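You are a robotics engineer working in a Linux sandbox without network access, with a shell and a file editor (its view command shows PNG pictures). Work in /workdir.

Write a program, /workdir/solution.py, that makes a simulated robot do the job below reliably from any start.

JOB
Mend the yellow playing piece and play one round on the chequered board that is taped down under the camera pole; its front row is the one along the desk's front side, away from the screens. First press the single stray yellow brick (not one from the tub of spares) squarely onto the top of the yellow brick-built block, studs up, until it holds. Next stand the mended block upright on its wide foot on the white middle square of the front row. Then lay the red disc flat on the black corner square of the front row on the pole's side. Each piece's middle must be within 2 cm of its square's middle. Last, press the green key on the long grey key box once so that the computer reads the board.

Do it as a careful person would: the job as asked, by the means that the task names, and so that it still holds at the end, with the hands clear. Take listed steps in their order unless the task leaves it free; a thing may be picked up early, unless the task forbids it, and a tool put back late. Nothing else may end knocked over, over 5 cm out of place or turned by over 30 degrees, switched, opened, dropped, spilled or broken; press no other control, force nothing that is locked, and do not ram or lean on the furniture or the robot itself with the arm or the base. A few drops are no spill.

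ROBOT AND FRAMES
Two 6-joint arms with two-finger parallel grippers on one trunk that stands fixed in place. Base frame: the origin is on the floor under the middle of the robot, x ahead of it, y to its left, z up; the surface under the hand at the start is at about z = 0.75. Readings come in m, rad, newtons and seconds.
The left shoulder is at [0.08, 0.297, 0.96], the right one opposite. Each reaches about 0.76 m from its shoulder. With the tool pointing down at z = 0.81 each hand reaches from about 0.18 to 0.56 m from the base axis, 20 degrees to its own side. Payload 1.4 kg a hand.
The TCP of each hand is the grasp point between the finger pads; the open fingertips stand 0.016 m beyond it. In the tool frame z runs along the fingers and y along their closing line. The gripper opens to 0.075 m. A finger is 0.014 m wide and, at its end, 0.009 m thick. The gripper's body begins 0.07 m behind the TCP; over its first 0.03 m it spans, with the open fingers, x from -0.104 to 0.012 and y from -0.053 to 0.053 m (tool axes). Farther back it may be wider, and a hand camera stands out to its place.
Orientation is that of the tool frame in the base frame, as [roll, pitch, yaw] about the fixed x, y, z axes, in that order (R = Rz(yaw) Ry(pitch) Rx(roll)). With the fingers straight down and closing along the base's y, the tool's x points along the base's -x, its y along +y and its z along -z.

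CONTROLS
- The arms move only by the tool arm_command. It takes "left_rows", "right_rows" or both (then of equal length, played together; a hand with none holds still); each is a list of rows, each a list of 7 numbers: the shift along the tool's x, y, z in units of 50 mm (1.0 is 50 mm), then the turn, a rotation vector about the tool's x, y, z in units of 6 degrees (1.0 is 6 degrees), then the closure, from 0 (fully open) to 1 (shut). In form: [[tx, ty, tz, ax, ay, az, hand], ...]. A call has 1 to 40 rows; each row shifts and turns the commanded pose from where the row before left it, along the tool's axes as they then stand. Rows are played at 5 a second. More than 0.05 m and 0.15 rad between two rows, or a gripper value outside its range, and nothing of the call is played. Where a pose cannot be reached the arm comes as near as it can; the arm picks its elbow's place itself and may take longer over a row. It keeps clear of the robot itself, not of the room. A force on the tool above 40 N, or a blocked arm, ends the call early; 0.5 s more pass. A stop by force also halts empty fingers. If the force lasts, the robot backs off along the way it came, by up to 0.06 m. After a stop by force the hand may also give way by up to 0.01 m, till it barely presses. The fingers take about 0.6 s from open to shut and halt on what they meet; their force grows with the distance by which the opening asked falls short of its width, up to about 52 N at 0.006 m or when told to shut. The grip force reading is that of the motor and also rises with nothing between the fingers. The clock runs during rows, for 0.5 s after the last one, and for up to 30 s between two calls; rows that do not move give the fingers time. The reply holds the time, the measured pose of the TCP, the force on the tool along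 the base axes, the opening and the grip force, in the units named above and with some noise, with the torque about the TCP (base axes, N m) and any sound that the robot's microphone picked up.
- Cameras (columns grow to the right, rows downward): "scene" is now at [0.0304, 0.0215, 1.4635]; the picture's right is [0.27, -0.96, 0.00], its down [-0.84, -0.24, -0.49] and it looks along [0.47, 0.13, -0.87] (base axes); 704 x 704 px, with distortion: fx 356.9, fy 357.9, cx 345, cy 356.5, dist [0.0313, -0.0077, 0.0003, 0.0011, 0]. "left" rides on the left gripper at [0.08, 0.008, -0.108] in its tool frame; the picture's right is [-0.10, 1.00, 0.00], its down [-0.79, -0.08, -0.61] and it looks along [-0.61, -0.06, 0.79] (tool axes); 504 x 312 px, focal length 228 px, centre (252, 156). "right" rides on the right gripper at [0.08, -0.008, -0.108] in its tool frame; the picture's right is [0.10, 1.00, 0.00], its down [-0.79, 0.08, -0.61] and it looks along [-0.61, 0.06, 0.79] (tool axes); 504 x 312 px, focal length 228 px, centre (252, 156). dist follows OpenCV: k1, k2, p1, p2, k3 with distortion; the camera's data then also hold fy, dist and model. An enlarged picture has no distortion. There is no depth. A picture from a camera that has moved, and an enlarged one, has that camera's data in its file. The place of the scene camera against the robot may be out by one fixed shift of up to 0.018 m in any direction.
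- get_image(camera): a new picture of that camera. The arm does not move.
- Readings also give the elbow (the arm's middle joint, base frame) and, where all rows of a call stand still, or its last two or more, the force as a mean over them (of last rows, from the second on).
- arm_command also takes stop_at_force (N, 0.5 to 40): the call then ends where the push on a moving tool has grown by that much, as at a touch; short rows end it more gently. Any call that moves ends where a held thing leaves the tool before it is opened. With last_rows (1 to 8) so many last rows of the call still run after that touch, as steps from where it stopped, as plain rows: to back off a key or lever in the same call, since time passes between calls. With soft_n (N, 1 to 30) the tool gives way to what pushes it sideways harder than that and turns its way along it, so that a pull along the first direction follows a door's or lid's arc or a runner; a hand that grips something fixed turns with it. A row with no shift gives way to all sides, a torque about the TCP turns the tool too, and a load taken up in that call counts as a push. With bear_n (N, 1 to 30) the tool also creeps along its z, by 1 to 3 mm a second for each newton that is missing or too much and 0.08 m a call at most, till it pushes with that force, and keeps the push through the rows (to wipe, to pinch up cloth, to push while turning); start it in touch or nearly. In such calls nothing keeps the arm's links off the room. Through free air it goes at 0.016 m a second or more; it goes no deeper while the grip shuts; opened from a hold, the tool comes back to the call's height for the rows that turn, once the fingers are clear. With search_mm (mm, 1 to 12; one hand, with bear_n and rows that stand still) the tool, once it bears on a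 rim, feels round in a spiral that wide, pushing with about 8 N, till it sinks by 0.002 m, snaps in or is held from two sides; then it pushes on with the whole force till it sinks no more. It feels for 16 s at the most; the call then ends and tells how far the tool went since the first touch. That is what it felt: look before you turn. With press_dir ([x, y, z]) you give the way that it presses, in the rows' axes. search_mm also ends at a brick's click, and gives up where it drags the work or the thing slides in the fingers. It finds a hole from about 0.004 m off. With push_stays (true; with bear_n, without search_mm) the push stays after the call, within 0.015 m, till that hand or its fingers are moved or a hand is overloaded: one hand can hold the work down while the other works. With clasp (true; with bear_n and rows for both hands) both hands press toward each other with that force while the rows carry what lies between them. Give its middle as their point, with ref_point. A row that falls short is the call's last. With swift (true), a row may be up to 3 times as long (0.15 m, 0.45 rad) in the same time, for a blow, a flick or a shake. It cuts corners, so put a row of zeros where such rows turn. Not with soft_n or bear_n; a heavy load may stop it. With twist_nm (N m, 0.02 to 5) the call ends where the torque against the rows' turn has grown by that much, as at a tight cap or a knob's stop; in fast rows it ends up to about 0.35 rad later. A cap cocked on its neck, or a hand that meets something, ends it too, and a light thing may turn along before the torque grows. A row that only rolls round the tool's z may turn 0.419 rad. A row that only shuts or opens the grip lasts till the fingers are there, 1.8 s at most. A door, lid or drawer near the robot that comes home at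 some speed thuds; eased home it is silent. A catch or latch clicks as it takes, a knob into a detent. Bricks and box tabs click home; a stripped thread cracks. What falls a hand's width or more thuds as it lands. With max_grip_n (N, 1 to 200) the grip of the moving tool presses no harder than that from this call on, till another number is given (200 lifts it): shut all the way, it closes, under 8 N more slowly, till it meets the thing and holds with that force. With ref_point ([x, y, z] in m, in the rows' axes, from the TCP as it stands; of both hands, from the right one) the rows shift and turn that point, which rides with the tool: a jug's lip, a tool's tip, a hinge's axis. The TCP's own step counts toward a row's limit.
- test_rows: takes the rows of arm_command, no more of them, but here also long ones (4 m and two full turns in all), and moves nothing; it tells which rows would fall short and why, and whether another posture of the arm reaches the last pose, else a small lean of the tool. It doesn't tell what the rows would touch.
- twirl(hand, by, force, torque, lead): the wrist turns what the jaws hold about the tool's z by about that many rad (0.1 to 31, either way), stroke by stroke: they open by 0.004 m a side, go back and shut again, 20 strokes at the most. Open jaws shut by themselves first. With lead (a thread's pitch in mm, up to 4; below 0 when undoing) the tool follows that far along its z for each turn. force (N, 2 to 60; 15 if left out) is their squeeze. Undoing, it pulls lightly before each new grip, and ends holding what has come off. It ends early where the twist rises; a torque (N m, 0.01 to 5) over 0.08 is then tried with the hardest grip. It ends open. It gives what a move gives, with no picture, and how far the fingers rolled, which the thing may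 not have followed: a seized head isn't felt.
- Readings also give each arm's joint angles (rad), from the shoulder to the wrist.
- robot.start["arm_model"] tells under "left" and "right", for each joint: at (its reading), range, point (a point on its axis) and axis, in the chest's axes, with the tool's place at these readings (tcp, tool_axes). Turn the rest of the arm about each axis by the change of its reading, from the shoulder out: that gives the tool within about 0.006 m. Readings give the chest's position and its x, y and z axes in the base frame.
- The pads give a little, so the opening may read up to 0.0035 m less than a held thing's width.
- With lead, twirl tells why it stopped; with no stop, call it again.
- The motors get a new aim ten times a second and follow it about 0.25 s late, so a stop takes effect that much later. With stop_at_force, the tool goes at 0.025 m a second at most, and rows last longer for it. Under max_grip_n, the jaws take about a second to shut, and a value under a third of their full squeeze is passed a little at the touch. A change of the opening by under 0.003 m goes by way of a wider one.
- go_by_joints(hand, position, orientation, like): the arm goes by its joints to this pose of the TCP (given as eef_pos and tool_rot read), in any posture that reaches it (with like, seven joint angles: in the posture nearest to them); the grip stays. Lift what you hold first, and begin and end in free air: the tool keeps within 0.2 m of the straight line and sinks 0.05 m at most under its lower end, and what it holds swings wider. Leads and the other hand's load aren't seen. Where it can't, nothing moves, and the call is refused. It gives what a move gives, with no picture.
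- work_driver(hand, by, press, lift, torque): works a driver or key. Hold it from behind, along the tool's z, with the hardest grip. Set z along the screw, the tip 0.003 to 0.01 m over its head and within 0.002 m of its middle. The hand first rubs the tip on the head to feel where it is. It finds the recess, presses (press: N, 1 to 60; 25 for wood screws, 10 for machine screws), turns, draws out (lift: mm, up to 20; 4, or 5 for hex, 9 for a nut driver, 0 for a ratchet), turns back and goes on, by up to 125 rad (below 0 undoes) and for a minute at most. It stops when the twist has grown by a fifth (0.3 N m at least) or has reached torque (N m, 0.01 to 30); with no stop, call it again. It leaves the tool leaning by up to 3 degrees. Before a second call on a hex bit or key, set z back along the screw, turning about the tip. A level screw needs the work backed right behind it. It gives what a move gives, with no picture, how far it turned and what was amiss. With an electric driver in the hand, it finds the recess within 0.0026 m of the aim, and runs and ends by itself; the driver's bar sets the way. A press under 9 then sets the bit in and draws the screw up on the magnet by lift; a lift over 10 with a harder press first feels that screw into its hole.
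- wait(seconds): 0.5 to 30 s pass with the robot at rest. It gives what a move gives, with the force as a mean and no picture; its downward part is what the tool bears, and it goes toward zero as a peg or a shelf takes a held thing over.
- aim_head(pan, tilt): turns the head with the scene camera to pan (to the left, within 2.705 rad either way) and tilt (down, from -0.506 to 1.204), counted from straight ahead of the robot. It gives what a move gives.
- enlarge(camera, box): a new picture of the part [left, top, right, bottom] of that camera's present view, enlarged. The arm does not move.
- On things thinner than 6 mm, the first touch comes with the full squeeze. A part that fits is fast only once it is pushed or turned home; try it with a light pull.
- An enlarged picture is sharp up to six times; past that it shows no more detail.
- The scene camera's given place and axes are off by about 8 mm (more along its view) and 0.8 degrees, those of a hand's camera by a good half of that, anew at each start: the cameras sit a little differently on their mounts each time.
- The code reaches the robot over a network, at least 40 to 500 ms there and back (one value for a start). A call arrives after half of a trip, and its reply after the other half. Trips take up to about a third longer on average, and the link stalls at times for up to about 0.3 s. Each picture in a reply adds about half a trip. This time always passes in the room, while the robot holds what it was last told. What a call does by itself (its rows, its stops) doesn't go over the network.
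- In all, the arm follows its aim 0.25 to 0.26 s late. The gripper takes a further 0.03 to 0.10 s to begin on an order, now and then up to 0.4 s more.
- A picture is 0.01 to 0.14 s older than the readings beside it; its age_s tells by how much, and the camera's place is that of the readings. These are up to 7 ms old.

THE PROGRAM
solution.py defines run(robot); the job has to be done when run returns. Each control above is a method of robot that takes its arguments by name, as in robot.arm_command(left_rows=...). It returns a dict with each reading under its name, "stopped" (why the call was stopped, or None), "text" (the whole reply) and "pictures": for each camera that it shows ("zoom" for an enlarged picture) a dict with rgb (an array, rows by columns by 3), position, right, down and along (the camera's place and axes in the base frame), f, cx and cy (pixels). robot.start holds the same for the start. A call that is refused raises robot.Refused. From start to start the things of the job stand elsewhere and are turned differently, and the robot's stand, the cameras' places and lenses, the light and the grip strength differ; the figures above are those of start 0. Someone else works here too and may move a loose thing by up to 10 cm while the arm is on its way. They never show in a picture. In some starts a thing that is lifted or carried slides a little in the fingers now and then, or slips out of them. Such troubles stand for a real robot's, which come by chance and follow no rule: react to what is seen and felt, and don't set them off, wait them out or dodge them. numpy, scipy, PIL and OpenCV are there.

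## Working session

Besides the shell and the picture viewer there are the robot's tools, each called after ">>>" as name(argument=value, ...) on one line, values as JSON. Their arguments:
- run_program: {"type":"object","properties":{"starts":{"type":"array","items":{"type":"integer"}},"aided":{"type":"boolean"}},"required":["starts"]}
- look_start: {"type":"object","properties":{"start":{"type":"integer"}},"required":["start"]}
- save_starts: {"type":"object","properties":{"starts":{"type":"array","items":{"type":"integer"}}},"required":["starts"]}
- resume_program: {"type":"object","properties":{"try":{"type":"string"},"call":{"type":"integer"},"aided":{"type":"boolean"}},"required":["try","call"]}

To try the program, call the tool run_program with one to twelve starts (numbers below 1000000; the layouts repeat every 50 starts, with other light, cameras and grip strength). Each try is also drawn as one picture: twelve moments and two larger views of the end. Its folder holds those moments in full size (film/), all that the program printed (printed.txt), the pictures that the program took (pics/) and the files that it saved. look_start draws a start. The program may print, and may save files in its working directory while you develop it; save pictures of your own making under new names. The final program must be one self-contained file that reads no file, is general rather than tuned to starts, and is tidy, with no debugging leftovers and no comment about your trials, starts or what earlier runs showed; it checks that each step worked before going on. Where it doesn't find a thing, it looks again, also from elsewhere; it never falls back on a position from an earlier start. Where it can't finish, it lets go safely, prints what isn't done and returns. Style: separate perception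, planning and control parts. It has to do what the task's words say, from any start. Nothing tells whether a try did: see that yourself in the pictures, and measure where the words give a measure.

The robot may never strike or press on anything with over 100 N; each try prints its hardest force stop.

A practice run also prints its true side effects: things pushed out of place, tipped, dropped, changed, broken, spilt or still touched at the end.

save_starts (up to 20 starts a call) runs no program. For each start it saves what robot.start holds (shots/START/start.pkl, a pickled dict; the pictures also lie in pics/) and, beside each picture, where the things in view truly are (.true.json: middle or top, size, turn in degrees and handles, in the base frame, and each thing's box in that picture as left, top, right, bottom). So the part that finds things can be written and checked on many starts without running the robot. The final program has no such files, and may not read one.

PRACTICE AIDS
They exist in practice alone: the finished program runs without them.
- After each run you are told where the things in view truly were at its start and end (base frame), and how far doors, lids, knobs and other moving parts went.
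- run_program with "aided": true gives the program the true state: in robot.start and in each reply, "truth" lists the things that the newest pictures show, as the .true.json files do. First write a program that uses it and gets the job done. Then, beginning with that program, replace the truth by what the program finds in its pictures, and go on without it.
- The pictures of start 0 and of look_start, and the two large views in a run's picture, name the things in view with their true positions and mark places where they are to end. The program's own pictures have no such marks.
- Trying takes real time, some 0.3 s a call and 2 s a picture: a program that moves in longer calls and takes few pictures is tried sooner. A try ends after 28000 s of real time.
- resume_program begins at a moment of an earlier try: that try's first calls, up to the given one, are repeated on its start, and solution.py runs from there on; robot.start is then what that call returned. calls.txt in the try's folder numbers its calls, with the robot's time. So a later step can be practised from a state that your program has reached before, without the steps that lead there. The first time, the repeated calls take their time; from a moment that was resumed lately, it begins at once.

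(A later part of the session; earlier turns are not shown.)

>>> run_program(starts=[24,32,41,11,5,6,42,7,36,1,13,17])

```text
start 24: the program ran to its end; ended at 138 s after 91 calls; force stops 0; side effects: none; picture: runs/063_start24/film.png
truly, at the start (base frame, m): middle brick middle [0.451, 0.239, 0.774], turned -158.0 degrees; block middle [0.448, 0.247, 0.755], turned -158.0 degrees; front centre square top [0.666, -0.012, 0.753], turned -135.0 degrees; disc middle [0.267, -0.077, 0.753], turned -61.0 degrees; front right square top [0.625, -0.053, 0.753], turned -135.0 degrees; read key middle [0.463, -0.242, 0.782], slid to -0.0 (shut 0.0, open 0.002); hint key middle [0.439, -0.266, 0.781], slid to -0.0 (shut 0.0, open 0.002); new key middle [0.415, -0.291, 0.781], slid to -0.0 (shut 0.0, open 0.002); save key middle [0.391, -0.315, 0.781], slid to -0.0 (shut 0.0, open 0.002); key box middle [0.407, -0.293, 0.765], turned -135.0 degrees; level dial middle [0.359, -0.344, 0.788], turned to 0.0 degrees (shut 0.0, open 70.0); lower brick middle [0.451, 0.239, 0.764], turned -158.0 degrees; camera lead middle [0.589, -0.343, 1.079]; foot brick middle [0.454, 0.232, 0.755], turned -158.0 degrees; piece tray middle [0.276, -0.467, 0.761], turned -135.0 degrees; top brick middle [0.566, 0.184, 0.755], turned -135.0 degrees
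truly, at the end (base frame, m): middle brick middle [0.446, 0.231, 0.774], turned -159.0 degrees; block middle [0.443, 0.239, 0.755], turned -159.0 degrees; front centre square top [0.666, -0.012, 0.753], turned -135.0 degrees; disc middle [0.267, -0.077, 0.753], turned -61.0 degrees; front right square top [0.625, -0.053, 0.753], turned -135.0 degrees; read key middle [0.463, -0.242, 0.782], slid to -0.0 (shut 0.0, open 0.002); level dial middle [0.359, -0.344, 0.788], turned to 0.0 degrees (shut 0.0, open 70.0); piece tray middle [0.276, -0.467, 0.761], turned -135.0 degrees; save key middle [0.391, -0.315, 0.781], slid to -0.0 (shut 0.0, open 0.002); new key middle [0.415, -0.291, 0.781], slid to -0.0 (shut 0.0, open 0.002); key box middle [0.407, -0.293, 0.765], turned -135.0 degrees; hint key middle [0.439, -0.266, 0.781], slid to -0.0 (shut 0.0, open 0.002); top brick middle [0.446, 0.231, 0.785], turned -159.0 degrees; lower brick middle [0.446, 0.231, 0.764], turned -159.0 degrees; spare brick middle [0.439, -0.526, 0.759], turned -45.0 degrees; spare brick middle [0.455, -0.51, 0.759], turned -40.0 degrees
truly, parts that move: read key slides from 0 (shut) to 2 (open) mm: -0 at the start, -0 to -0 on the way, -0 at the end; hint key slides from 0 (shut) to 2 (open) mm: -0 at the start, -0 to -0 on the way, -0 at the end; new key slides from 0 (shut) to 2 (open) mm: -0 at the start, -0 to -0 on the way, -0 at the end; save key slides from 0 (shut) to 2 (open) mm: -0 at the start, -0 to -0 on the way, -0 at the end; level dial turns from 0 (shut) to 70 (open) degrees: 0 at the start, 0 to 0 on the way, 0 at the end
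SCENARIO stop@24
Setback: stop after mending
Not done: stand the block on its square; lay the disc on its square

start 32: the program ran to its end; ended at 125 s after 76 calls; force stops 0; side effects: none; picture: runs/063_start32/film.png
truly, at the start (base frame, m): middle brick middle [0.399, 0.205, 0.774], turned 150.0 degrees; block middle [0.403, 0.212, 0.755], turned 150.0 degrees; front centre square top [0.666, -0.012, 0.753], turned -135.0 degrees; disc middle [0.489, 0.001, 0.753], turned -94.0 degrees; front right square top [0.625, -0.053, 0.753], turned -135.0 degrees; read key middle [0.463, -0.243, 0.782], slid to -0.0 (shut 0.0, open 0.002); lower brick middle [0.399, 0.205, 0.764], turned 150.0 degrees; foot brick middle [0.395, 0.198, 0.755], turned 150.0 degrees; hint key middle [0.439, -0.267, 0.781], slid to -0.0 (shut 0.0, open 0.002); new key middle [0.415, -0.291, 0.781], slid to -0.0 (shut 0.0, open 0.002); key box middle [0.407, -0.293, 0.765], turned -135.0 degrees; save key middle [0.391, -0.315, 0.781], slid to -0.0 (shut 0.0, open 0.002); level dial middle [0.359, -0.344, 0.788], turned to 0.0 degrees (shut 0.0, open 70.0); top brick middle [0.566, 0.184, 0.755], turned -135.0 degrees; camera lead middle [0.589, -0.343, 1.079]; piece tray middle [0.276, -0.467, 0.761], turned -135.0 degrees
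truly, at the end (base frame, m): middle brick middle [0.397, 0.208, 0.774], turned 149.0 degrees; front centre square top [0.666, -0.012, 0.753], turned -135.0 degrees; disc middle [0.489, 0.001, 0.753], turned -94.0 degrees; front right square top [0.625, -0.053, 0.753], turned -135.0 degrees; read key middle [0.463, -0.243, 0.782], slid to -0.0 (shut 0.0, open 0.002); level dial middle [0.359, -0.344, 0.788], turned to 0.0 degrees (shut 0.0, open 70.0); piece tray middle [0.276, -0.467, 0.761], turned -135.0 degrees; save key middle [0.391, -0.315, 0.781], slid to -0.0 (shut 0.0, open 0.002); new key middle [0.415, -0.291, 0.781], slid to -0.0 (shut 0.0, open 0.002); key box middle [0.407, -0.293, 0.765], turned -135.0 degrees; top brick middle [0.397, 0.208, 0.784], turned -31.0 degrees; hint key middle [0.439, -0.267, 0.781], slid to -0.0 (shut 0.0, open 0.002); lower brick middle [0.397, 0.208, 0.764], turned 149.0 degrees; foot brick middle [0.393, 0.201, 0.755], turned 149.0 degrees; spare brick middle [0.424, -0.541, 0.759], turned -48.0 degrees; spare brick middle [0.439, -0.526, 0.759], turned -45.0 degrees
truly, parts that move: read key slides from 0 (shut) to 2 (open) mm: -0 at the start, -0 to -0 on the way, -0 at the end; hint key slides from 0 (shut) to 2 (open) mm: -0 at the start, -0 to -0 on the way, -0 at the end; new key slides from 0 (shut) to 2 (open) mm: -0 at the start, -0 to -0 on the way, -0 at the end; save key slides from 0 (shut) to 2 (open) mm: -0 at the start, -0 to -0 on the way, -0 at the end; level dial turns from 0 (shut) to 70 (open) degrees: 0 at the start, 0 to 0 on the way, 0 at the end
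SCENARIO stop@32
t83 press<press_home snap 
Setback: stop after mending
Not done: stand the block on its square; lay the disc on its square

start 41: the program ran to its end; ended at 131 s after 99 calls; force stops 0; side effects: none; picture: runs/063_start41/film.png
truly, at the start (base frame, m): middle brick middle [0.344, 0.124, 0.774], turned 134.0 degrees; front centre square top [0.529, 0.113, 0.753], turned -90.0 degrees; disc middle [0.266, -0.148, 0.753], turned -159.0 degrees; front right square top [0.529, 0.055, 0.753], turned -90.0 degrees; read key middle [0.549, -0.194, 0.782], slid to -0.0 (shut 0.0, open 0.002); lower brick middle [0.344, 0.124, 0.764], turned 134.0 degrees; foot brick middle [0.338, 0.118, 0.755], turned 134.0 degrees; top brick middle [0.32, 0.18, 0.755], turned -90.0 degrees; hint key middle [0.549, -0.228, 0.781], slid to -0.0 (shut 0.0, open 0.002); new key middle [0.549, -0.262, 0.781], slid to -0.0 (shut 0.0, open 0.002); camera shutter middle [0.573, 0.091, 1.225], slid to 0.022 (shut 0.0, open 0.022); key box middle [0.545, -0.27, 0.765], turned -90.0 degrees; save key middle [0.549, -0.296, 0.781], slid to -0.0 (shut 0.0, open 0.002); level dial middle [0.547, -0.34, 0.788], turned to 0.0 degrees (shut 0.0, open 70.0); camera lead middle [0.709, -0.176, 1.079]
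truly, at the end (base frame, m): middle brick middle [0.352, 0.117, 0.774], turned 136.0 degrees; block middle [0.357, 0.123, 0.755], turned 136.0 degrees; front centre square top [0.529, 0.113, 0.753], turned -90.0 degrees; disc middle [0.266, -0.148, 0.753], turned -159.0 degrees; front right square top [0.529, 0.055, 0.753], turned -90.0 degrees; read key middle [0.549, -0.194, 0.782], slid to -0.0 (shut 0.0, open 0.002); top brick middle [0.352, 0.117, 0.784], turned -44.0 degrees; lower brick middle [0.352, 0.117, 0.764], turned 136.0 degrees; level dial middle [0.547, -0.34, 0.788], turned to 0.0 degrees (shut 0.0, open 70.0); foot brick middle [0.346, 0.111, 0.755], turned 136.0 degrees; save key middle [0.549, -0.296, 0.781], slid to -0.0 (shut 0.0, open 0.002); new key middle [0.549, -0.262, 0.781], slid to -0.0 (shut 0.0, open 0.002); key box middle [0.545, -0.27, 0.765], turned -90.0 degrees; white wire middle [0.55, 0.45, 0.754]; hint key middle [0.549, -0.228, 0.781], slid to -0.0 (shut 0.0, open 0.002); piece tray middle [0.575, -0.485, 0.761], turned -90.0 degrees
truly, parts that move: read key slides from 0 (shut) to 2 (open) mm: -0 at the start, -0 to -0 on the way, -0 at the end; hint key slides from 0 (shut) to 2 (open) mm: -0 at the start, -0 to -0 on the way, -0 at the end; new key slides from 0 (shut) to 2 (open) mm: -0 at the start, -0 to -0 on the way, -0 at the end; camera shutter slides from 0 (shut) to 22 (open) mm: 22 at the start, 22 to 22 on the way, 22 at the end; save key slides from 0 (shut) to 2 (open) mm: -0 at the start, -0 to -0 on the way, -0 at the end; level dial turns from 0 (shut) to 70 (open) degrees: 0 at the start, 0 to 0 on the way, 0 at the end
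SCENARIO stop@41
t96 press<press_home snap 
Setback: stop after mending
Not done: stand the block on its square; lay the disc on its square

start 11: the program ran to its end; ended at 107 s after 81 calls; force stops 0; side effects: none; picture: runs/063_start11/film.png
truly, at the start (base frame, m): middle brick middle [0.448, 0.105, 0.774], turned -102.0 degrees; block middle [0.44, 0.107, 0.755], turned -102.0 degrees; front centre square top [0.666, -0.012, 0.753], turned -135.0 degrees; disc middle [0.316, 0.076, 0.753], turned 5.0 degrees; front right square top [0.625, -0.053, 0.753], turned -135.0 degrees; read key middle [0.463, -0.243, 0.782], slid to -0.0 (shut 0.0, open 0.002); hint key middle [0.439, -0.267, 0.781], slid to -0.0 (shut 0.0, open 0.002); lower brick middle [0.448, 0.105, 0.764], turned -102.0 degrees; new key middle [0.415, -0.291, 0.781], slid to -0.0 (shut 0.0, open 0.002); foot brick middle [0.455, 0.104, 0.755], turned -102.0 degrees; save key middle [0.391, -0.315, 0.781], slid to -0.0 (shut 0.0, open 0.002); key box middle [0.407, -0.293, 0.765], turned -135.0 degrees; level dial middle [0.359, -0.344, 0.788], turned to 0.0 degrees (shut 0.0, open 70.0); top brick middle [0.566, 0.184, 0.755], turned -135.0 degrees; camera lead middle [0.589, -0.343, 1.079]; piece tray middle [0.276, -0.467, 0.761], turned -135.0 degrees
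truly, at the end (base frame, m): middle brick middle [0.45, 0.104, 0.774], turned -102.0 degrees; block middle [0.443, 0.105, 0.755], turned -102.0 degrees; front centre square top [0.666, -0.012, 0.753], turned -135.0 degrees; disc middle [0.316, 0.076, 0.753], turned 5.0 degrees; front right square top [0.625, -0.053, 0.753], turned -135.0 degrees; read key middle [0.463, -0.243, 0.782], slid to -0.0 (shut 0.0, open 0.002); level dial middle [0.359, -0.344, 0.788], turned to 0.0 degrees (shut 0.0, open 70.0); piece tray middle [0.276, -0.467, 0.761], turned -135.0 degrees; save key middle [0.391, -0.315, 0.781], slid to -0.0 (shut 0.0, open 0.002); new key middle [0.415, -0.291, 0.781], slid to -0.0 (shut 0.0, open 0.002); key box middle [0.407, -0.293, 0.765], turned -135.0 degrees; hint key middle [0.439, -0.267, 0.781], slid to -0.0 (shut 0.0, open 0.002); spare brick middle [0.439, -0.526, 0.759], turned -45.0 degrees; spare brick middle [0.455, -0.51, 0.759], turned -40.0 degrees; spare brick middle [0.471, -0.495, 0.759], turned -40.0 degrees; kitchen scale middle [0.141, -0.594, 0.759], turned -135.0 degrees
truly, parts that move: read key slides from 0 (shut) to 2 (open) mm: -0 at the start, -0 to -0 on the way, -0 at the end; hint key slides from 0 (shut) to 2 (open) mm: -0 at the start, -0 to -0 on the way, -0 at the end; new key slides from 0 (shut) to 2 (open) mm: -0 at the start, -0 to -0 on the way, -0 at the end; save key slides from 0 (shut) to 2 (open) mm: -0 at the start, -0 to -0 on the way, -0 at the end; level dial turns from 0 (shut) to 70 (open) degrees: 0 at the start, 0 to 0 on the way, 0 at the end
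SCENARIO stop@11
t72 press<press_home snap 
Setback: stop after mending
Not done: stand the block on its square; lay the disc on its square

start 5: the program ran to its end; ended at 137 s after 99 calls; force stops 0; side effects: none; picture: runs/063_start5/film.png
truly, at the start (base frame, m): middle brick middle [0.449, 0.004, 0.774], turned -139.0 degrees; block middle [0.444, 0.01, 0.755], turned -139.0 degrees; front centre square top [0.579, 0.113, 0.753], turned -90.0 degrees; disc middle [0.425, -0.07, 0.753], turned 62.0 degrees; front right square top [0.579, 0.055, 0.753], turned -90.0 degrees; read key middle [0.599, -0.194, 0.782], slid to -0.0 (shut 0.0, open 0.002); lower brick middle [0.449, 0.004, 0.764], turned -139.0 degrees; foot brick middle [0.454, -0.002, 0.755], turned -139.0 degrees; top brick middle [0.37, 0.18, 0.755], turned -90.0 degrees; hint key middle [0.599, -0.228, 0.781], slid to -0.0 (shut 0.0, open 0.002); key box middle [0.595, -0.27, 0.765], turned -90.0 degrees; level dial middle [0.597, -0.34, 0.788], turned to 0.0 degrees (shut 0.0, open 70.0); camera lead middle [0.759, -0.176, 1.079]; camera shutter middle [0.623, 0.091, 1.225], slid to 0.022 (shut 0.0, open 0.022)
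truly, at the end (base frame, m): middle brick middle [0.451, 0.001, 0.774], turned -140.0 degrees; block middle [0.445, 0.007, 0.755], turned -140.0 degrees; front centre square top [0.579, 0.113, 0.753], turned -90.0 degrees; disc middle [0.425, -0.07, 0.753], turned 62.0 degrees; front right square top [0.579, 0.055, 0.753], turned -90.0 degrees; read key middle [0.599, -0.194, 0.782], slid to -0.0 (shut 0.0, open 0.002); level dial middle [0.597, -0.34, 0.788], turned to 0.0 degrees (shut 0.0, open 70.0); save key middle [0.599, -0.296, 0.781], slid to -0.0 (shut 0.0, open 0.002); new key middle [0.599, -0.262, 0.781], slid to -0.0 (shut 0.0, open 0.002); key box middle [0.595, -0.27, 0.765], turned -90.0 degrees; white wire middle [0.6, 0.45, 0.754]; hint key middle [0.599, -0.228, 0.781], slid to -0.0 (shut 0.0, open 0.002); piece tray middle [0.625, -0.485, 0.761], turned -90.0 degrees; red wire middle [0.639, 0.468, 0.754]
truly, parts that move: read key slides from 0 (shut) to 2 (open) mm: -0 at the start, -0 to -0 on the way, -0 at the end; hint key slides from 0 (shut) to 2 (open) mm: -0 at the start, -0 to -0 on the way, -0 at the end; level dial turns from 0 (shut) to 70 (open) degrees: 0 at the start, 0 to 0 on the way, 0 at the end; camera shutter slides from 0 (shut) to 22 (open) mm: 22 at the start, 22 to 22 on the way, 22 at the end; save key slides from 0 (shut) to 2 (open) mm: -0 at the start, -0 to -0 on the way, -0 at the end; new key slides from 0 (shut) to 2 (open) mm: -0 at the start, -0 to -0 on the way, -0 at the end
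SCENARIO stop@5
t97 press<press_home snap 
Setback: stop after mending
Not done: stand the block on its square; lay the disc on its square

start 6: the program ran to its end; ended at 232 s after 167 calls; force stops 0; side effects: none; picture: runs/063_start6/film.png
truly, at the start (base frame, m): middle brick middle [0.364, 0.082, 0.774], turned 55.0 degrees; block middle [0.371, 0.077, 0.755], turned 55.0 degrees; front centre square top [0.579, 0.063, 0.753], turned -90.0 degrees; disc middle [0.333, -0.03, 0.753], turned 42.0 degrees; front right square top [0.579, 0.005, 0.753], turned -90.0 degrees; read key middle [0.599, -0.244, 0.782], slid to -0.0 (shut 0.0, open 0.002); lower brick middle [0.364, 0.082, 0.764], turned 55.0 degrees; foot brick middle [0.357, 0.086, 0.755], turned 55.0 degrees; top brick middle [0.37, 0.13, 0.755], turned -90.0 degrees; hint key middle [0.599, -0.278, 0.781], slid to -0.0 (shut 0.0, open 0.002); new key middle [0.599, -0.312, 0.781], slid to -0.0 (shut 0.0, open 0.002); key box middle [0.595, -0.32, 0.765], turned -90.0 degrees; save key middle [0.599, -0.346, 0.781], slid to -0.0 (shut 0.0, open 0.002); level dial middle [0.597, -0.39, 0.788], turned to 0.0 degrees (shut 0.0, open 70.0); camera shutter middle [0.623, 0.041, 1.225], slid to 0.022 (shut 0.0, open 0.022); camera lead middle [0.759, -0.226, 1.079]
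truly, at the end (base frame, m): middle brick middle [0.368, 0.125, 0.774], turned 92.0 degrees; block middle [0.376, 0.126, 0.755], turned 92.0 degrees; front centre square top [0.579, 0.063, 0.753], turned -90.0 degrees; disc middle [0.333, -0.03, 0.753], turned 42.0 degrees; front right square top [0.579, 0.005, 0.753], turned -90.0 degrees; read key middle [0.599, -0.244, 0.782], slid to -0.0 (shut 0.0, open 0.002); top brick middle [0.368, 0.125, 0.784], turned -88.0 degrees; lower brick middle [0.368, 0.125, 0.764], turned 92.0 degrees; foot brick middle [0.36, 0.125, 0.755], turned 92.0 degrees; level dial middle [0.597, -0.39, 0.788], turned to 0.0 degrees (shut 0.0, open 70.0); save key middle [0.599, -0.346, 0.781], slid to -0.0 (shut 0.0, open 0.002); new key middle [0.599, -0.312, 0.781], slid to -0.0 (shut 0.0, open 0.002); key box middle [0.595, -0.32, 0.765], turned -90.0 degrees; hint key middle [0.599, -0.278, 0.781], slid to -0.0 (shut 0.0, open 0.002); white wire middle [0.6, 0.4, 0.754]; red wire middle [0.639, 0.418, 0.754]
truly, parts that move: read key slides from 0 (shut) to 2 (open) mm: -0 at the start, -0 to -0 on the way, -0 at the end; hint key slides from 0 (shut) to 2 (open) mm: -0 at the start, -0 to -0 on the way, -0 at the end; new key slides from 0 (shut) to 2 (open) mm: -0 at the start, -0 to -0 on the way, -0 at the end; save key slides from 0 (shut) to 2 (open) mm: -0 at the start, -0 to -0 on the way, -0 at the end; level dial turns from 0 (shut) to 70 (open) degrees: 0 at the start, 0 to 0 on the way, 0 at the end; camera shutter slides from 0 (shut) to 22 (open) mm: 22 at the start, 22 to 22 on the way, 22 at the end
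SCENARIO stop@6
t85 press<press_home snap 
Setback: the brick does not sit on the studs
Setback: stop after mending
Not done: stand the block on its square; lay the disc on its square

start 42: the program ran to its end; ended at 131 s after 84 calls; force stops 0; side effects: none; picture: runs/063_start42/film.png
truly, at the start (base frame, m): middle brick middle [0.406, -0.064, 0.774], turned 13.0 degrees; block middle [0.408, -0.072, 0.755], turned 13.0 degrees; front centre square top [0.579, 0.063, 0.753], turned -90.0 degrees; disc middle [0.398, -0.151, 0.753], turned 115.0 degrees; front right square top [0.579, 0.005, 0.753], turned -90.0 degrees; read key middle [0.599, -0.244, 0.782], slid to -0.0 (shut 0.0, open 0.002); top brick middle [0.37, 0.13, 0.755], turned -90.0 degrees; lower brick middle [0.406, -0.064, 0.764], turned 13.0 degrees; foot brick middle [0.404, -0.056, 0.755], turned 13.0 degrees; hint key middle [0.599, -0.278, 0.781], slid to -0.0 (shut 0.0, open 0.002); new key middle [0.599, -0.312, 0.781], slid to -0.0 (shut 0.0, open 0.002); key box middle [0.595, -0.32, 0.765], turned -90.0 degrees; save key middle [0.599, -0.346, 0.781], slid to -0.0 (shut 0.0, open 0.002); level dial middle [0.597, -0.39, 0.788], turned to 0.0 degrees (shut 0.0, open 70.0); camera shutter middle [0.623, 0.041, 1.225], slid to 0.022 (shut 0.0, open 0.022); camera lead middle [0.759, -0.226, 1.079]
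truly, at the end (base frame, m): middle brick middle [0.406, -0.064, 0.774], turned 14.0 degrees; block middle [0.408, -0.072, 0.755], turned 14.0 degrees; front centre square top [0.579, 0.063, 0.753], turned -90.0 degrees; disc middle [0.398, -0.151, 0.753], turned 115.0 degrees; front right square top [0.579, 0.005, 0.753], turned -90.0 degrees; read key middle [0.599, -0.244, 0.782], slid to -0.0 (shut 0.0, open 0.002); level dial middle [0.597, -0.39, 0.788], turned to 0.0 degrees (shut 0.0, open 70.0); save key middle [0.599, -0.346, 0.781], slid to -0.0 (shut 0.0, open 0.002); new key middle [0.599, -0.312, 0.781], slid to -0.0 (shut 0.0, open 0.002); top brick middle [0.406, -0.064, 0.784], turned -166.0 degrees; key box middle [0.595, -0.32, 0.765], turned -90.0 degrees; hint key middle [0.599, -0.278, 0.781], slid to -0.0 (shut 0.0, open 0.002); white wire middle [0.6, 0.4, 0.754]; lower brick middle [0.406, -0.064, 0.764], turned 14.0 degrees; foot brick middle [0.405, -0.056, 0.755], turned 14.0 degrees; red wire middle [0.639, 0.418, 0.754]
truly, parts that move: read key slides from 0 (shut) to 2 (open) mm: -0 at the start, -0 to -0 on the way, -0 at the end; hint key slides from 0 (shut) to 2 (open) mm: -0 at the start, -0 to -0 on the way, -0 at the end; new key slides from 0 (shut) to 2 (open) mm: -0 at the start, -0 to -0 on the way, -0 at the end; save key slides from 0 (shut) to 2 (open) mm: -0 at the start, -0 to -0 on the way, -0 at the end; level dial turns from 0 (shut) to 70 (open) degrees: 0 at the start, 0 to 0 on the way, 0 at the end; camera shutter slides from 0 (shut) to 22 (open) mm: 22 at the start, 22 to 22 on the way, 22 at the end
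SCENARIO stop@42
t81 press<press_home snap 
Setback: stop after mending
Not done: stand the block on its square; lay the disc on its square

start 7: the program ran to its end; ended at 124 s after 79 calls; force stops 0; side effects: none; picture: runs/063_start7/film.png
truly, at the start (base frame, m): middle brick middle [0.274, 0.119, 0.774], turned 59.0 degrees; block middle [0.281, 0.115, 0.755], turned 59.0 degrees; front centre square top [0.479, 0.113, 0.753], turned -90.0 degrees; disc middle [0.211, -0.046, 0.753], turned 75.0 degrees; front right square top [0.479, 0.055, 0.753], turned -90.0 degrees; read key middle [0.499, -0.194, 0.782], slid to -0.0 (shut 0.0, open 0.002); lower brick middle [0.274, 0.119, 0.764], turned 59.0 degrees; top brick middle [0.27, 0.18, 0.755], turned -90.0 degrees; foot brick middle [0.267, 0.123, 0.755], turned 59.0 degrees; hint key middle [0.499, -0.228, 0.781], slid to -0.0 (shut 0.0, open 0.002); new key middle [0.499, -0.262, 0.781], slid to -0.0 (shut 0.0, open 0.002); key box middle [0.495, -0.27, 0.765], turned -90.0 degrees; save key middle [0.499, -0.296, 0.781], slid to -0.0 (shut 0.0, open 0.002); camera shutter middle [0.523, 0.091, 1.225], slid to 0.022 (shut 0.0, open 0.022); level dial middle [0.497, -0.34, 0.788], turned to 0.0 degrees (shut 0.0, open 70.0); camera lead middle [0.659, -0.176, 1.079]
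truly, at the end (base frame, m): middle brick middle [0.269, 0.121, 0.774], turned 60.0 degrees; block middle [0.276, 0.117, 0.755], turned 60.0 degrees; front centre square top [0.479, 0.113, 0.753], turned -90.0 degrees; disc middle [0.211, -0.046, 0.753], turned 75.0 degrees; front right square top [0.479, 0.055, 0.753], turned -90.0 degrees; read key middle [0.499, -0.194, 0.782], slid to -0.0 (shut 0.0, open 0.002); level dial middle [0.497, -0.34, 0.788], turned to 0.0 degrees (shut 0.0, open 70.0); top brick middle [0.269, 0.121, 0.784], turned -120.0 degrees; save key middle [0.499, -0.296, 0.781], slid to -0.0 (shut 0.0, open 0.002); lower brick middle [0.269, 0.121, 0.764], turned 60.0 degrees; foot brick middle [0.262, 0.125, 0.755], turned 60.0 degrees; new key middle [0.499, -0.262, 0.781], slid to -0.0 (shut 0.0, open 0.002); white wire middle [0.5, 0.451, 0.754]; key box middle [0.495, -0.27, 0.765], turned -90.0 degrees; hint key middle [0.499, -0.228, 0.781], slid to -0.0 (shut 0.0, open 0.002); piece tray middle [0.525, -0.485, 0.761], turned -90.0 degrees
truly, parts that move: read key slides from 0 (shut) to 2 (open) mm: -0 at the start, -0 to -0 on the way, -0 at the end; hint key slides from 0 (shut) to 2 (open) mm: -0 at the start, -0 to -0 on the way, -0 at the end; new key slides from 0 (shut) to 2 (open) mm: -0 at the start, -0 to -0 on the way, -0 at the end; save key slides from 0 (shut) to 2 (open) mm: -0 at the start, -0 to -0 on the way, -0 at the end; camera shutter slides from 0 (shut) to 22 (open) mm: 22 at the start, 22 to 22 on the way, 22 at the end; level dial turns from 0 (shut) to 70 (open) degrees: 0 at the start, 0 to 0 on the way, 0 at the end
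SCENARIO stop@7
t78 press<press_home snap 
Setback: stop after mending
Not done: stand the block on its square; lay the disc on its square

start 36: the program ran to its end; ended at 445 s after 230 calls; force stops 0; side effects: none; picture: runs/063_start36/film.png
truly, at the start (base frame, m): middle brick middle [0.363, 0.143, 0.774], turned -117.0 degrees; block middle [0.356, 0.147, 0.755], turned -117.0 degrees; front centre square top [0.479, 0.163, 0.753], turned -90.0 degrees; disc middle [0.266, -0.168, 0.753], turned -67.0 degrees; front right square top [0.479, 0.105, 0.753], turned -90.0 degrees; read key middle [0.499, -0.144, 0.782], slid to -0.0 (shut 0.0, open 0.002); top brick middle [0.27, 0.23, 0.755], turned -90.0 degrees; lower brick middle [0.363, 0.143, 0.764], turned -117.0 degrees; foot brick middle [0.37, 0.139, 0.755], turned -117.0 degrees; hint key middle [0.499, -0.178, 0.781], slid to -0.0 (shut 0.0, open 0.002); new key middle [0.499, -0.212, 0.781], slid to -0.0 (shut 0.0, open 0.002); camera shutter middle [0.523, 0.141, 1.225], slid to 0.022 (shut 0.0, open 0.022); key box middle [0.495, -0.22, 0.765], turned -90.0 degrees; save key middle [0.499, -0.246, 0.781], slid to -0.0 (shut 0.0, open 0.002); white wire middle [0.5, 0.5, 0.754]; level dial middle [0.497, -0.29, 0.788], turned to 0.0 degrees (shut 0.0, open 70.0)
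truly, at the end (base frame, m): middle brick middle [0.363, 0.142, 0.774], turned -117.0 degrees; block middle [0.355, 0.145, 0.755], turned -117.0 degrees; front centre square top [0.479, 0.163, 0.753], turned -90.0 degrees; disc middle [0.266, -0.168, 0.753], turned -67.0 degrees; front right square top [0.479, 0.105, 0.753], turned -90.0 degrees; read key middle [0.499, -0.144, 0.782], slid to -0.0 (shut 0.0, open 0.002); level dial middle [0.497, -0.29, 0.788], turned to 0.0 degrees (shut 0.0, open 70.0); top brick middle [0.363, 0.142, 0.784], turned 63.0 degrees; save key middle [0.499, -0.246, 0.781], slid to -0.0 (shut 0.0, open 0.002); lower brick middle [0.363, 0.142, 0.764], turned -117.0 degrees; white wire middle [0.5, 0.5, 0.754]; new key middle [0.499, -0.212, 0.781], slid to -0.0 (shut 0.0, open 0.002); piece tray middle [0.525, -0.435, 0.761], turned -90.0 degrees; key box middle [0.495, -0.22, 0.765], turned -90.0 degrees; hint key middle [0.499, -0.178, 0.781], slid to -0.0 (shut 0.0, open 0.002); red wire middle [0.539, 0.518, 0.754]
truly, parts that move: read key slides from 0 (shut) to 2 (open) mm: -0 at the start, -0 to -0 on the way, -0 at the end; hint key slides from 0 (shut) to 2 (open) mm: -0 at the start, -0 to -0 on the way, -0 at the end; new key slides from 0 (shut) to 2 (open) mm: -0 at the start, -0 to -0 on the way, -0 at the end; camera shutter slides from 0 (shut) to 22 (open) mm: 22 at the start, 22 to 22 on the way, 22 at the end; save key slides from 0 (shut) to 2 (open) mm: -0 at the start, -0 to -0 on the way, -0 at the end; level dial turns from 0 (shut) to 70 (open) degrees: 0 at the start, 0 to 0 on the way, 0 at the end; kitchen scale tare button slides from 0 (shut) to 2 (open) mm: -0 at the start, -0 to -0 on the way,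 -0 at the end
SCENARIO heap6,3,2,20+stop@36
INJECT heap6,3,2,20
Setback: injected
t397 press<press_home snap 
Setback: stop after mending
Not done: stand the block on its square; lay the disc on its square

start 1: the program ran to its end; ended at 407 s after 238 calls; force stops 0; side effects: none; picture: runs/063_start1/film.png
truly, at the start (base frame, m): middle brick middle [0.368, 0.158, 0.774], turned -154.0 degrees; block middle [0.365, 0.165, 0.755], turned -154.0 degrees; front centre square top [0.479, 0.163, 0.753], turned -90.0 degrees; disc middle [0.221, -0.052, 0.753], turned -60.0 degrees; front right square top [0.479, 0.105, 0.753], turned -90.0 degrees; read key middle [0.499, -0.144, 0.782], slid to -0.0 (shut 0.0, open 0.002); top brick middle [0.27, 0.23, 0.755], turned -90.0 degrees; lower brick middle [0.368, 0.158, 0.764], turned -154.0 degrees; foot brick middle [0.372, 0.151, 0.755], turned -154.0 degrees; white wire middle [0.5, 0.5, 0.754]; red wire middle [0.539, 0.518, 0.754]; new key middle [0.499, -0.212, 0.781], slid to -0.0 (shut 0.0, open 0.002); blue data plug middle [0.619, 0.459, 0.758], turned -62.0 degrees; camera shutter middle [0.523, 0.141, 1.225], slid to 0.022 (shut 0.0, open 0.022); key box middle [0.495, -0.22, 0.765], turned -90.0 degrees; save key middle [0.499, -0.246, 0.781], slid to -0.0 (shut 0.0, open 0.002)
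truly, at the end (base frame, m): middle brick middle [0.369, 0.159, 0.774], turned -153.0 degrees; block middle [0.365, 0.166, 0.755], turned -153.0 degrees; front centre square top [0.479, 0.163, 0.753], turned -90.0 degrees; disc middle [0.221, -0.052, 0.753], turned -60.0 degrees; front right square top [0.479, 0.105, 0.753], turned -90.0 degrees; read key middle [0.499, -0.144, 0.782], slid to -0.0 (shut 0.0, open 0.002); top brick middle [0.369, 0.159, 0.784], turned 27.0 degrees; level dial middle [0.497, -0.29, 0.788], turned to 0.0 degrees (shut 0.0, open 70.0); lower brick middle [0.369, 0.159, 0.764], turned -153.0 degrees; foot brick middle [0.373, 0.152, 0.755], turned -153.0 degrees; save key middle [0.499, -0.246, 0.781], slid to -0.0 (shut 0.0, open 0.002); white wire middle [0.5, 0.5, 0.754]; piece tray middle [0.525, -0.435, 0.761], turned -90.0 degrees; new key middle [0.499, -0.212, 0.781], slid to -0.0 (shut 0.0, open 0.002); key box middle [0.495, -0.22, 0.765], turned -90.0 degrees; hint key middle [0.499, -0.178, 0.781], slid to -0.0 (shut 0.0, open 0.002)
truly, parts that move: read key slides from 0 (shut) to 2 (open) mm: -0 at the start, -0 to -0 on the way, -0 at the end; new key slides from 0 (shut) to 2 (open) mm: -0 at the start, -0 to -0 on the way, -0 at the end; camera shutter slides from 0 (shut) to 22 (open) mm: 22 at the start, 22 to 22 on the way, 22 at the end; save key slides from 0 (shut) to 2 (open) mm: -0 at the start, -0 to -0 on the way, -0 at the end; level dial turns from 0 (shut) to 70 (open) degrees: 0 at the start, 0 to 0 on the way, 0 at the end; hint key slides from 0 (shut) to 2 (open) mm: -0 at the start, -0 to -0 on the way, -0 at the end; kitchen scale tare button slides from 0 (shut) to 2 (open) mm: -0 at the start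, -0 to -0 on the way, -0 at the end
SCENARIO heap-4,-3,2,50+stop@1
INJECT heap-4,-3,2,50
Setback: injected
t351 press<press_home snap 
Setback: stop after mending
Not done: stand the block on its square; lay the disc on its square

start 13: the program ran to its end; ended at 230 s after 168 calls; force stops 0; side effects: none; picture: runs/063_start13/film.png
truly, at the start (base frame, m): middle brick middle [0.227, 0.104, 0.774], turned -56.0 degrees; block middle [0.22, 0.099, 0.755], turned -56.0 degrees; front centre square top [0.529, 0.063, 0.753], turned -90.0 degrees; disc middle [0.219, -0.104, 0.753], turned 74.0 degrees; front right square top [0.529, 0.005, 0.753], turned -90.0 degrees; read key middle [0.549, -0.244, 0.782], slid to -0.0 (shut 0.0, open 0.002); top brick middle [0.32, 0.13, 0.755], turned -90.0 degrees; lower brick middle [0.227, 0.104, 0.764], turned -56.0 degrees; foot brick middle [0.234, 0.108, 0.755], turned -56.0 degrees; hint key middle [0.549, -0.278, 0.781], slid to -0.0 (shut 0.0, open 0.002); new key middle [0.549, -0.312, 0.781], slid to -0.0 (shut 0.0, open 0.002); camera shutter middle [0.573, 0.041, 1.225], slid to 0.022 (shut 0.0, open 0.022); key box middle [0.545, -0.32, 0.765], turned -90.0 degrees; save key middle [0.549, -0.346, 0.781], slid to -0.0 (shut 0.0, open 0.002); level dial middle [0.547, -0.39, 0.788], turned to 0.0 degrees (shut 0.0, open 70.0); white wire middle [0.55, 0.4, 0.754]
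truly, at the end (base frame, m): middle brick middle [0.226, 0.103, 0.774], turned -56.0 degrees; block middle [0.219, 0.099, 0.755], turned -56.0 degrees; front centre square top [0.529, 0.063, 0.753], turned -90.0 degrees; disc middle [0.219, -0.104, 0.753], turned 74.0 degrees; front right square top [0.529, 0.005, 0.753], turned -90.0 degrees; read key middle [0.549, -0.244, 0.782], slid to -0.0 (shut 0.0, open 0.002); top brick middle [0.226, 0.103, 0.784], turned -56.0 degrees; level dial middle [0.547, -0.39, 0.788], turned to 0.0 degrees (shut 0.0, open 70.0); lower brick middle [0.226, 0.103, 0.764], turned -56.0 degrees; foot brick middle [0.232, 0.108, 0.755], turned -56.0 degrees; save key middle [0.549, -0.346, 0.781], slid to -0.0 (shut 0.0, open 0.002); new key middle [0.549, -0.312, 0.781], slid to -0.0 (shut 0.0, open 0.002); key box middle [0.545, -0.32, 0.765], turned -90.0 degrees; white wire middle [0.55, 0.4, 0.754]; hint key middle [0.549, -0.278, 0.781], slid to -0.0 (shut 0.0, open 0.002); red wire middle [0.589, 0.418, 0.754]
truly, parts that move: read key slides from 0 (shut) to 2 (open) mm: -0 at the start, -0 to -0 on the way, -0 at the end; hint key slides from 0 (shut) to 2 (open) mm: -0 at the start, -0 to -0 on the way, -0 at the end; new key slides from 0 (shut) to 2 (open) mm: -0 at the start, -0 to -0 on the way, -0 at the end; camera shutter slides from 0 (shut) to 22 (open) mm: 22 at the start, 22 to 22 on the way, 22 at the end; save key slides from 0 (shut) to 2 (open) mm: -0 at the start, -0 to -0 on the way, -0 at the end; level dial turns from 0 (shut) to 70 (open) degrees: 0 at the start, 0 to 0 on the way, 0 at the end
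SCENARIO heap3,0,2,90+stop@13
INJECT heap3,0,2,90
Setback: the left arm cannot go there
t191 press<press_home snap 
Setback: stop after mending
Not done: stand the block on its square; lay the disc on its square

start 17: the program ran to its end; ended at 324 s after 183 calls; force stops 0; side effects: none; picture: runs/063_start17/film.png
truly, at the start (base frame, m): middle brick middle [0.236, 0.126, 0.774], turned 166.0 degrees; block middle [0.238, 0.134, 0.755], turned 166.0 degrees; front centre square top [0.529, 0.113, 0.753], turned -90.0 degrees; disc middle [0.354, -0.123, 0.753], turned 170.0 degrees; front right square top [0.529, 0.055, 0.753], turned -90.0 degrees; read key middle [0.549, -0.194, 0.782], slid to -0.0 (shut 0.0, open 0.002); top brick middle [0.32, 0.18, 0.755], turned -90.0 degrees; lower brick middle [0.236, 0.126, 0.764], turned 166.0 degrees; foot brick middle [0.234, 0.118, 0.755], turned 166.0 degrees; hint key middle [0.549, -0.228, 0.781], slid to -0.0 (shut 0.0, open 0.002); new key middle [0.549, -0.262, 0.781], slid to -0.0 (shut 0.0, open 0.002); key box middle [0.545, -0.27, 0.765], turned -90.0 degrees; save key middle [0.549, -0.296, 0.781], slid to -0.0 (shut 0.0, open 0.002); camera shutter middle [0.573, 0.091, 1.225], slid to 0.022 (shut 0.0, open 0.022); level dial middle [0.547, -0.34, 0.788], turned to 0.0 degrees (shut 0.0, open 70.0); white wire middle [0.55, 0.451, 0.754]
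truly, at the end (base frame, m): middle brick middle [0.235, 0.126, 0.774], turned 166.0 degrees; block middle [0.237, 0.134, 0.755], turned 166.0 degrees; front centre square top [0.529, 0.113, 0.753], turned -90.0 degrees; disc middle [0.354, -0.123, 0.753], turned 170.0 degrees; front right square top [0.529, 0.055, 0.753], turned -90.0 degrees; read key middle [0.549, -0.194, 0.782], slid to -0.0 (shut 0.0, open 0.002); top brick middle [0.235, 0.126, 0.784], turned -14.0 degrees; lower brick middle [0.235, 0.126, 0.764], turned 166.0 degrees; foot brick middle [0.233, 0.118, 0.755], turned 166.0 degrees; level dial middle [0.547, -0.34, 0.788], turned to 0.0 degrees (shut 0.0, open 70.0); save key middle [0.549, -0.296, 0.781], slid to -0.0 (shut 0.0, open 0.002); new key middle [0.549, -0.262, 0.781], slid to -0.0 (shut 0.0, open 0.002); white wire middle [0.55, 0.451, 0.754]; key box middle [0.545, -0.27, 0.765], turned -90.0 degrees; hint key middle [0.549, -0.228, 0.781], slid to -0.0 (shut 0.0, open 0.002); piece tray middle [0.575, -0.485, 0.761], turned -90.0 degrees
truly, parts that move: read key slides from 0 (shut) to 2 (open) mm: -0 at the start, -0 to -0 on the way, -0 at the end; hint key slides from 0 (shut) to 2 (open) mm: -0 at the start, -0 to -0 on the way, -0 at the end; new key slides from 0 (shut) to 2 (open) mm: -0 at the start, -0 to -0 on the way, -0 at the end; save key slides from 0 (shut) to 2 (open) mm: -0 at the start, -0 to -0 on the way, -0 at the end; camera shutter slides from 0 (shut) to 22 (open) mm: 22 at the start, 22 to 22 on the way, 22 at the end; level dial turns from 0 (shut) to 70 (open) degrees: 0 at the start, 0 to 0 on the way, 0 at the end
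SCENARIO heap8,0,2,3+stop@17
INJECT heap8,0,2,3
Setback: injected
Setback: the brick is askew in the fingers
t280 press<press_home snap, pop 
Setback: stop after mending
Not done: stand the block on its square; lay the disc on its square
```

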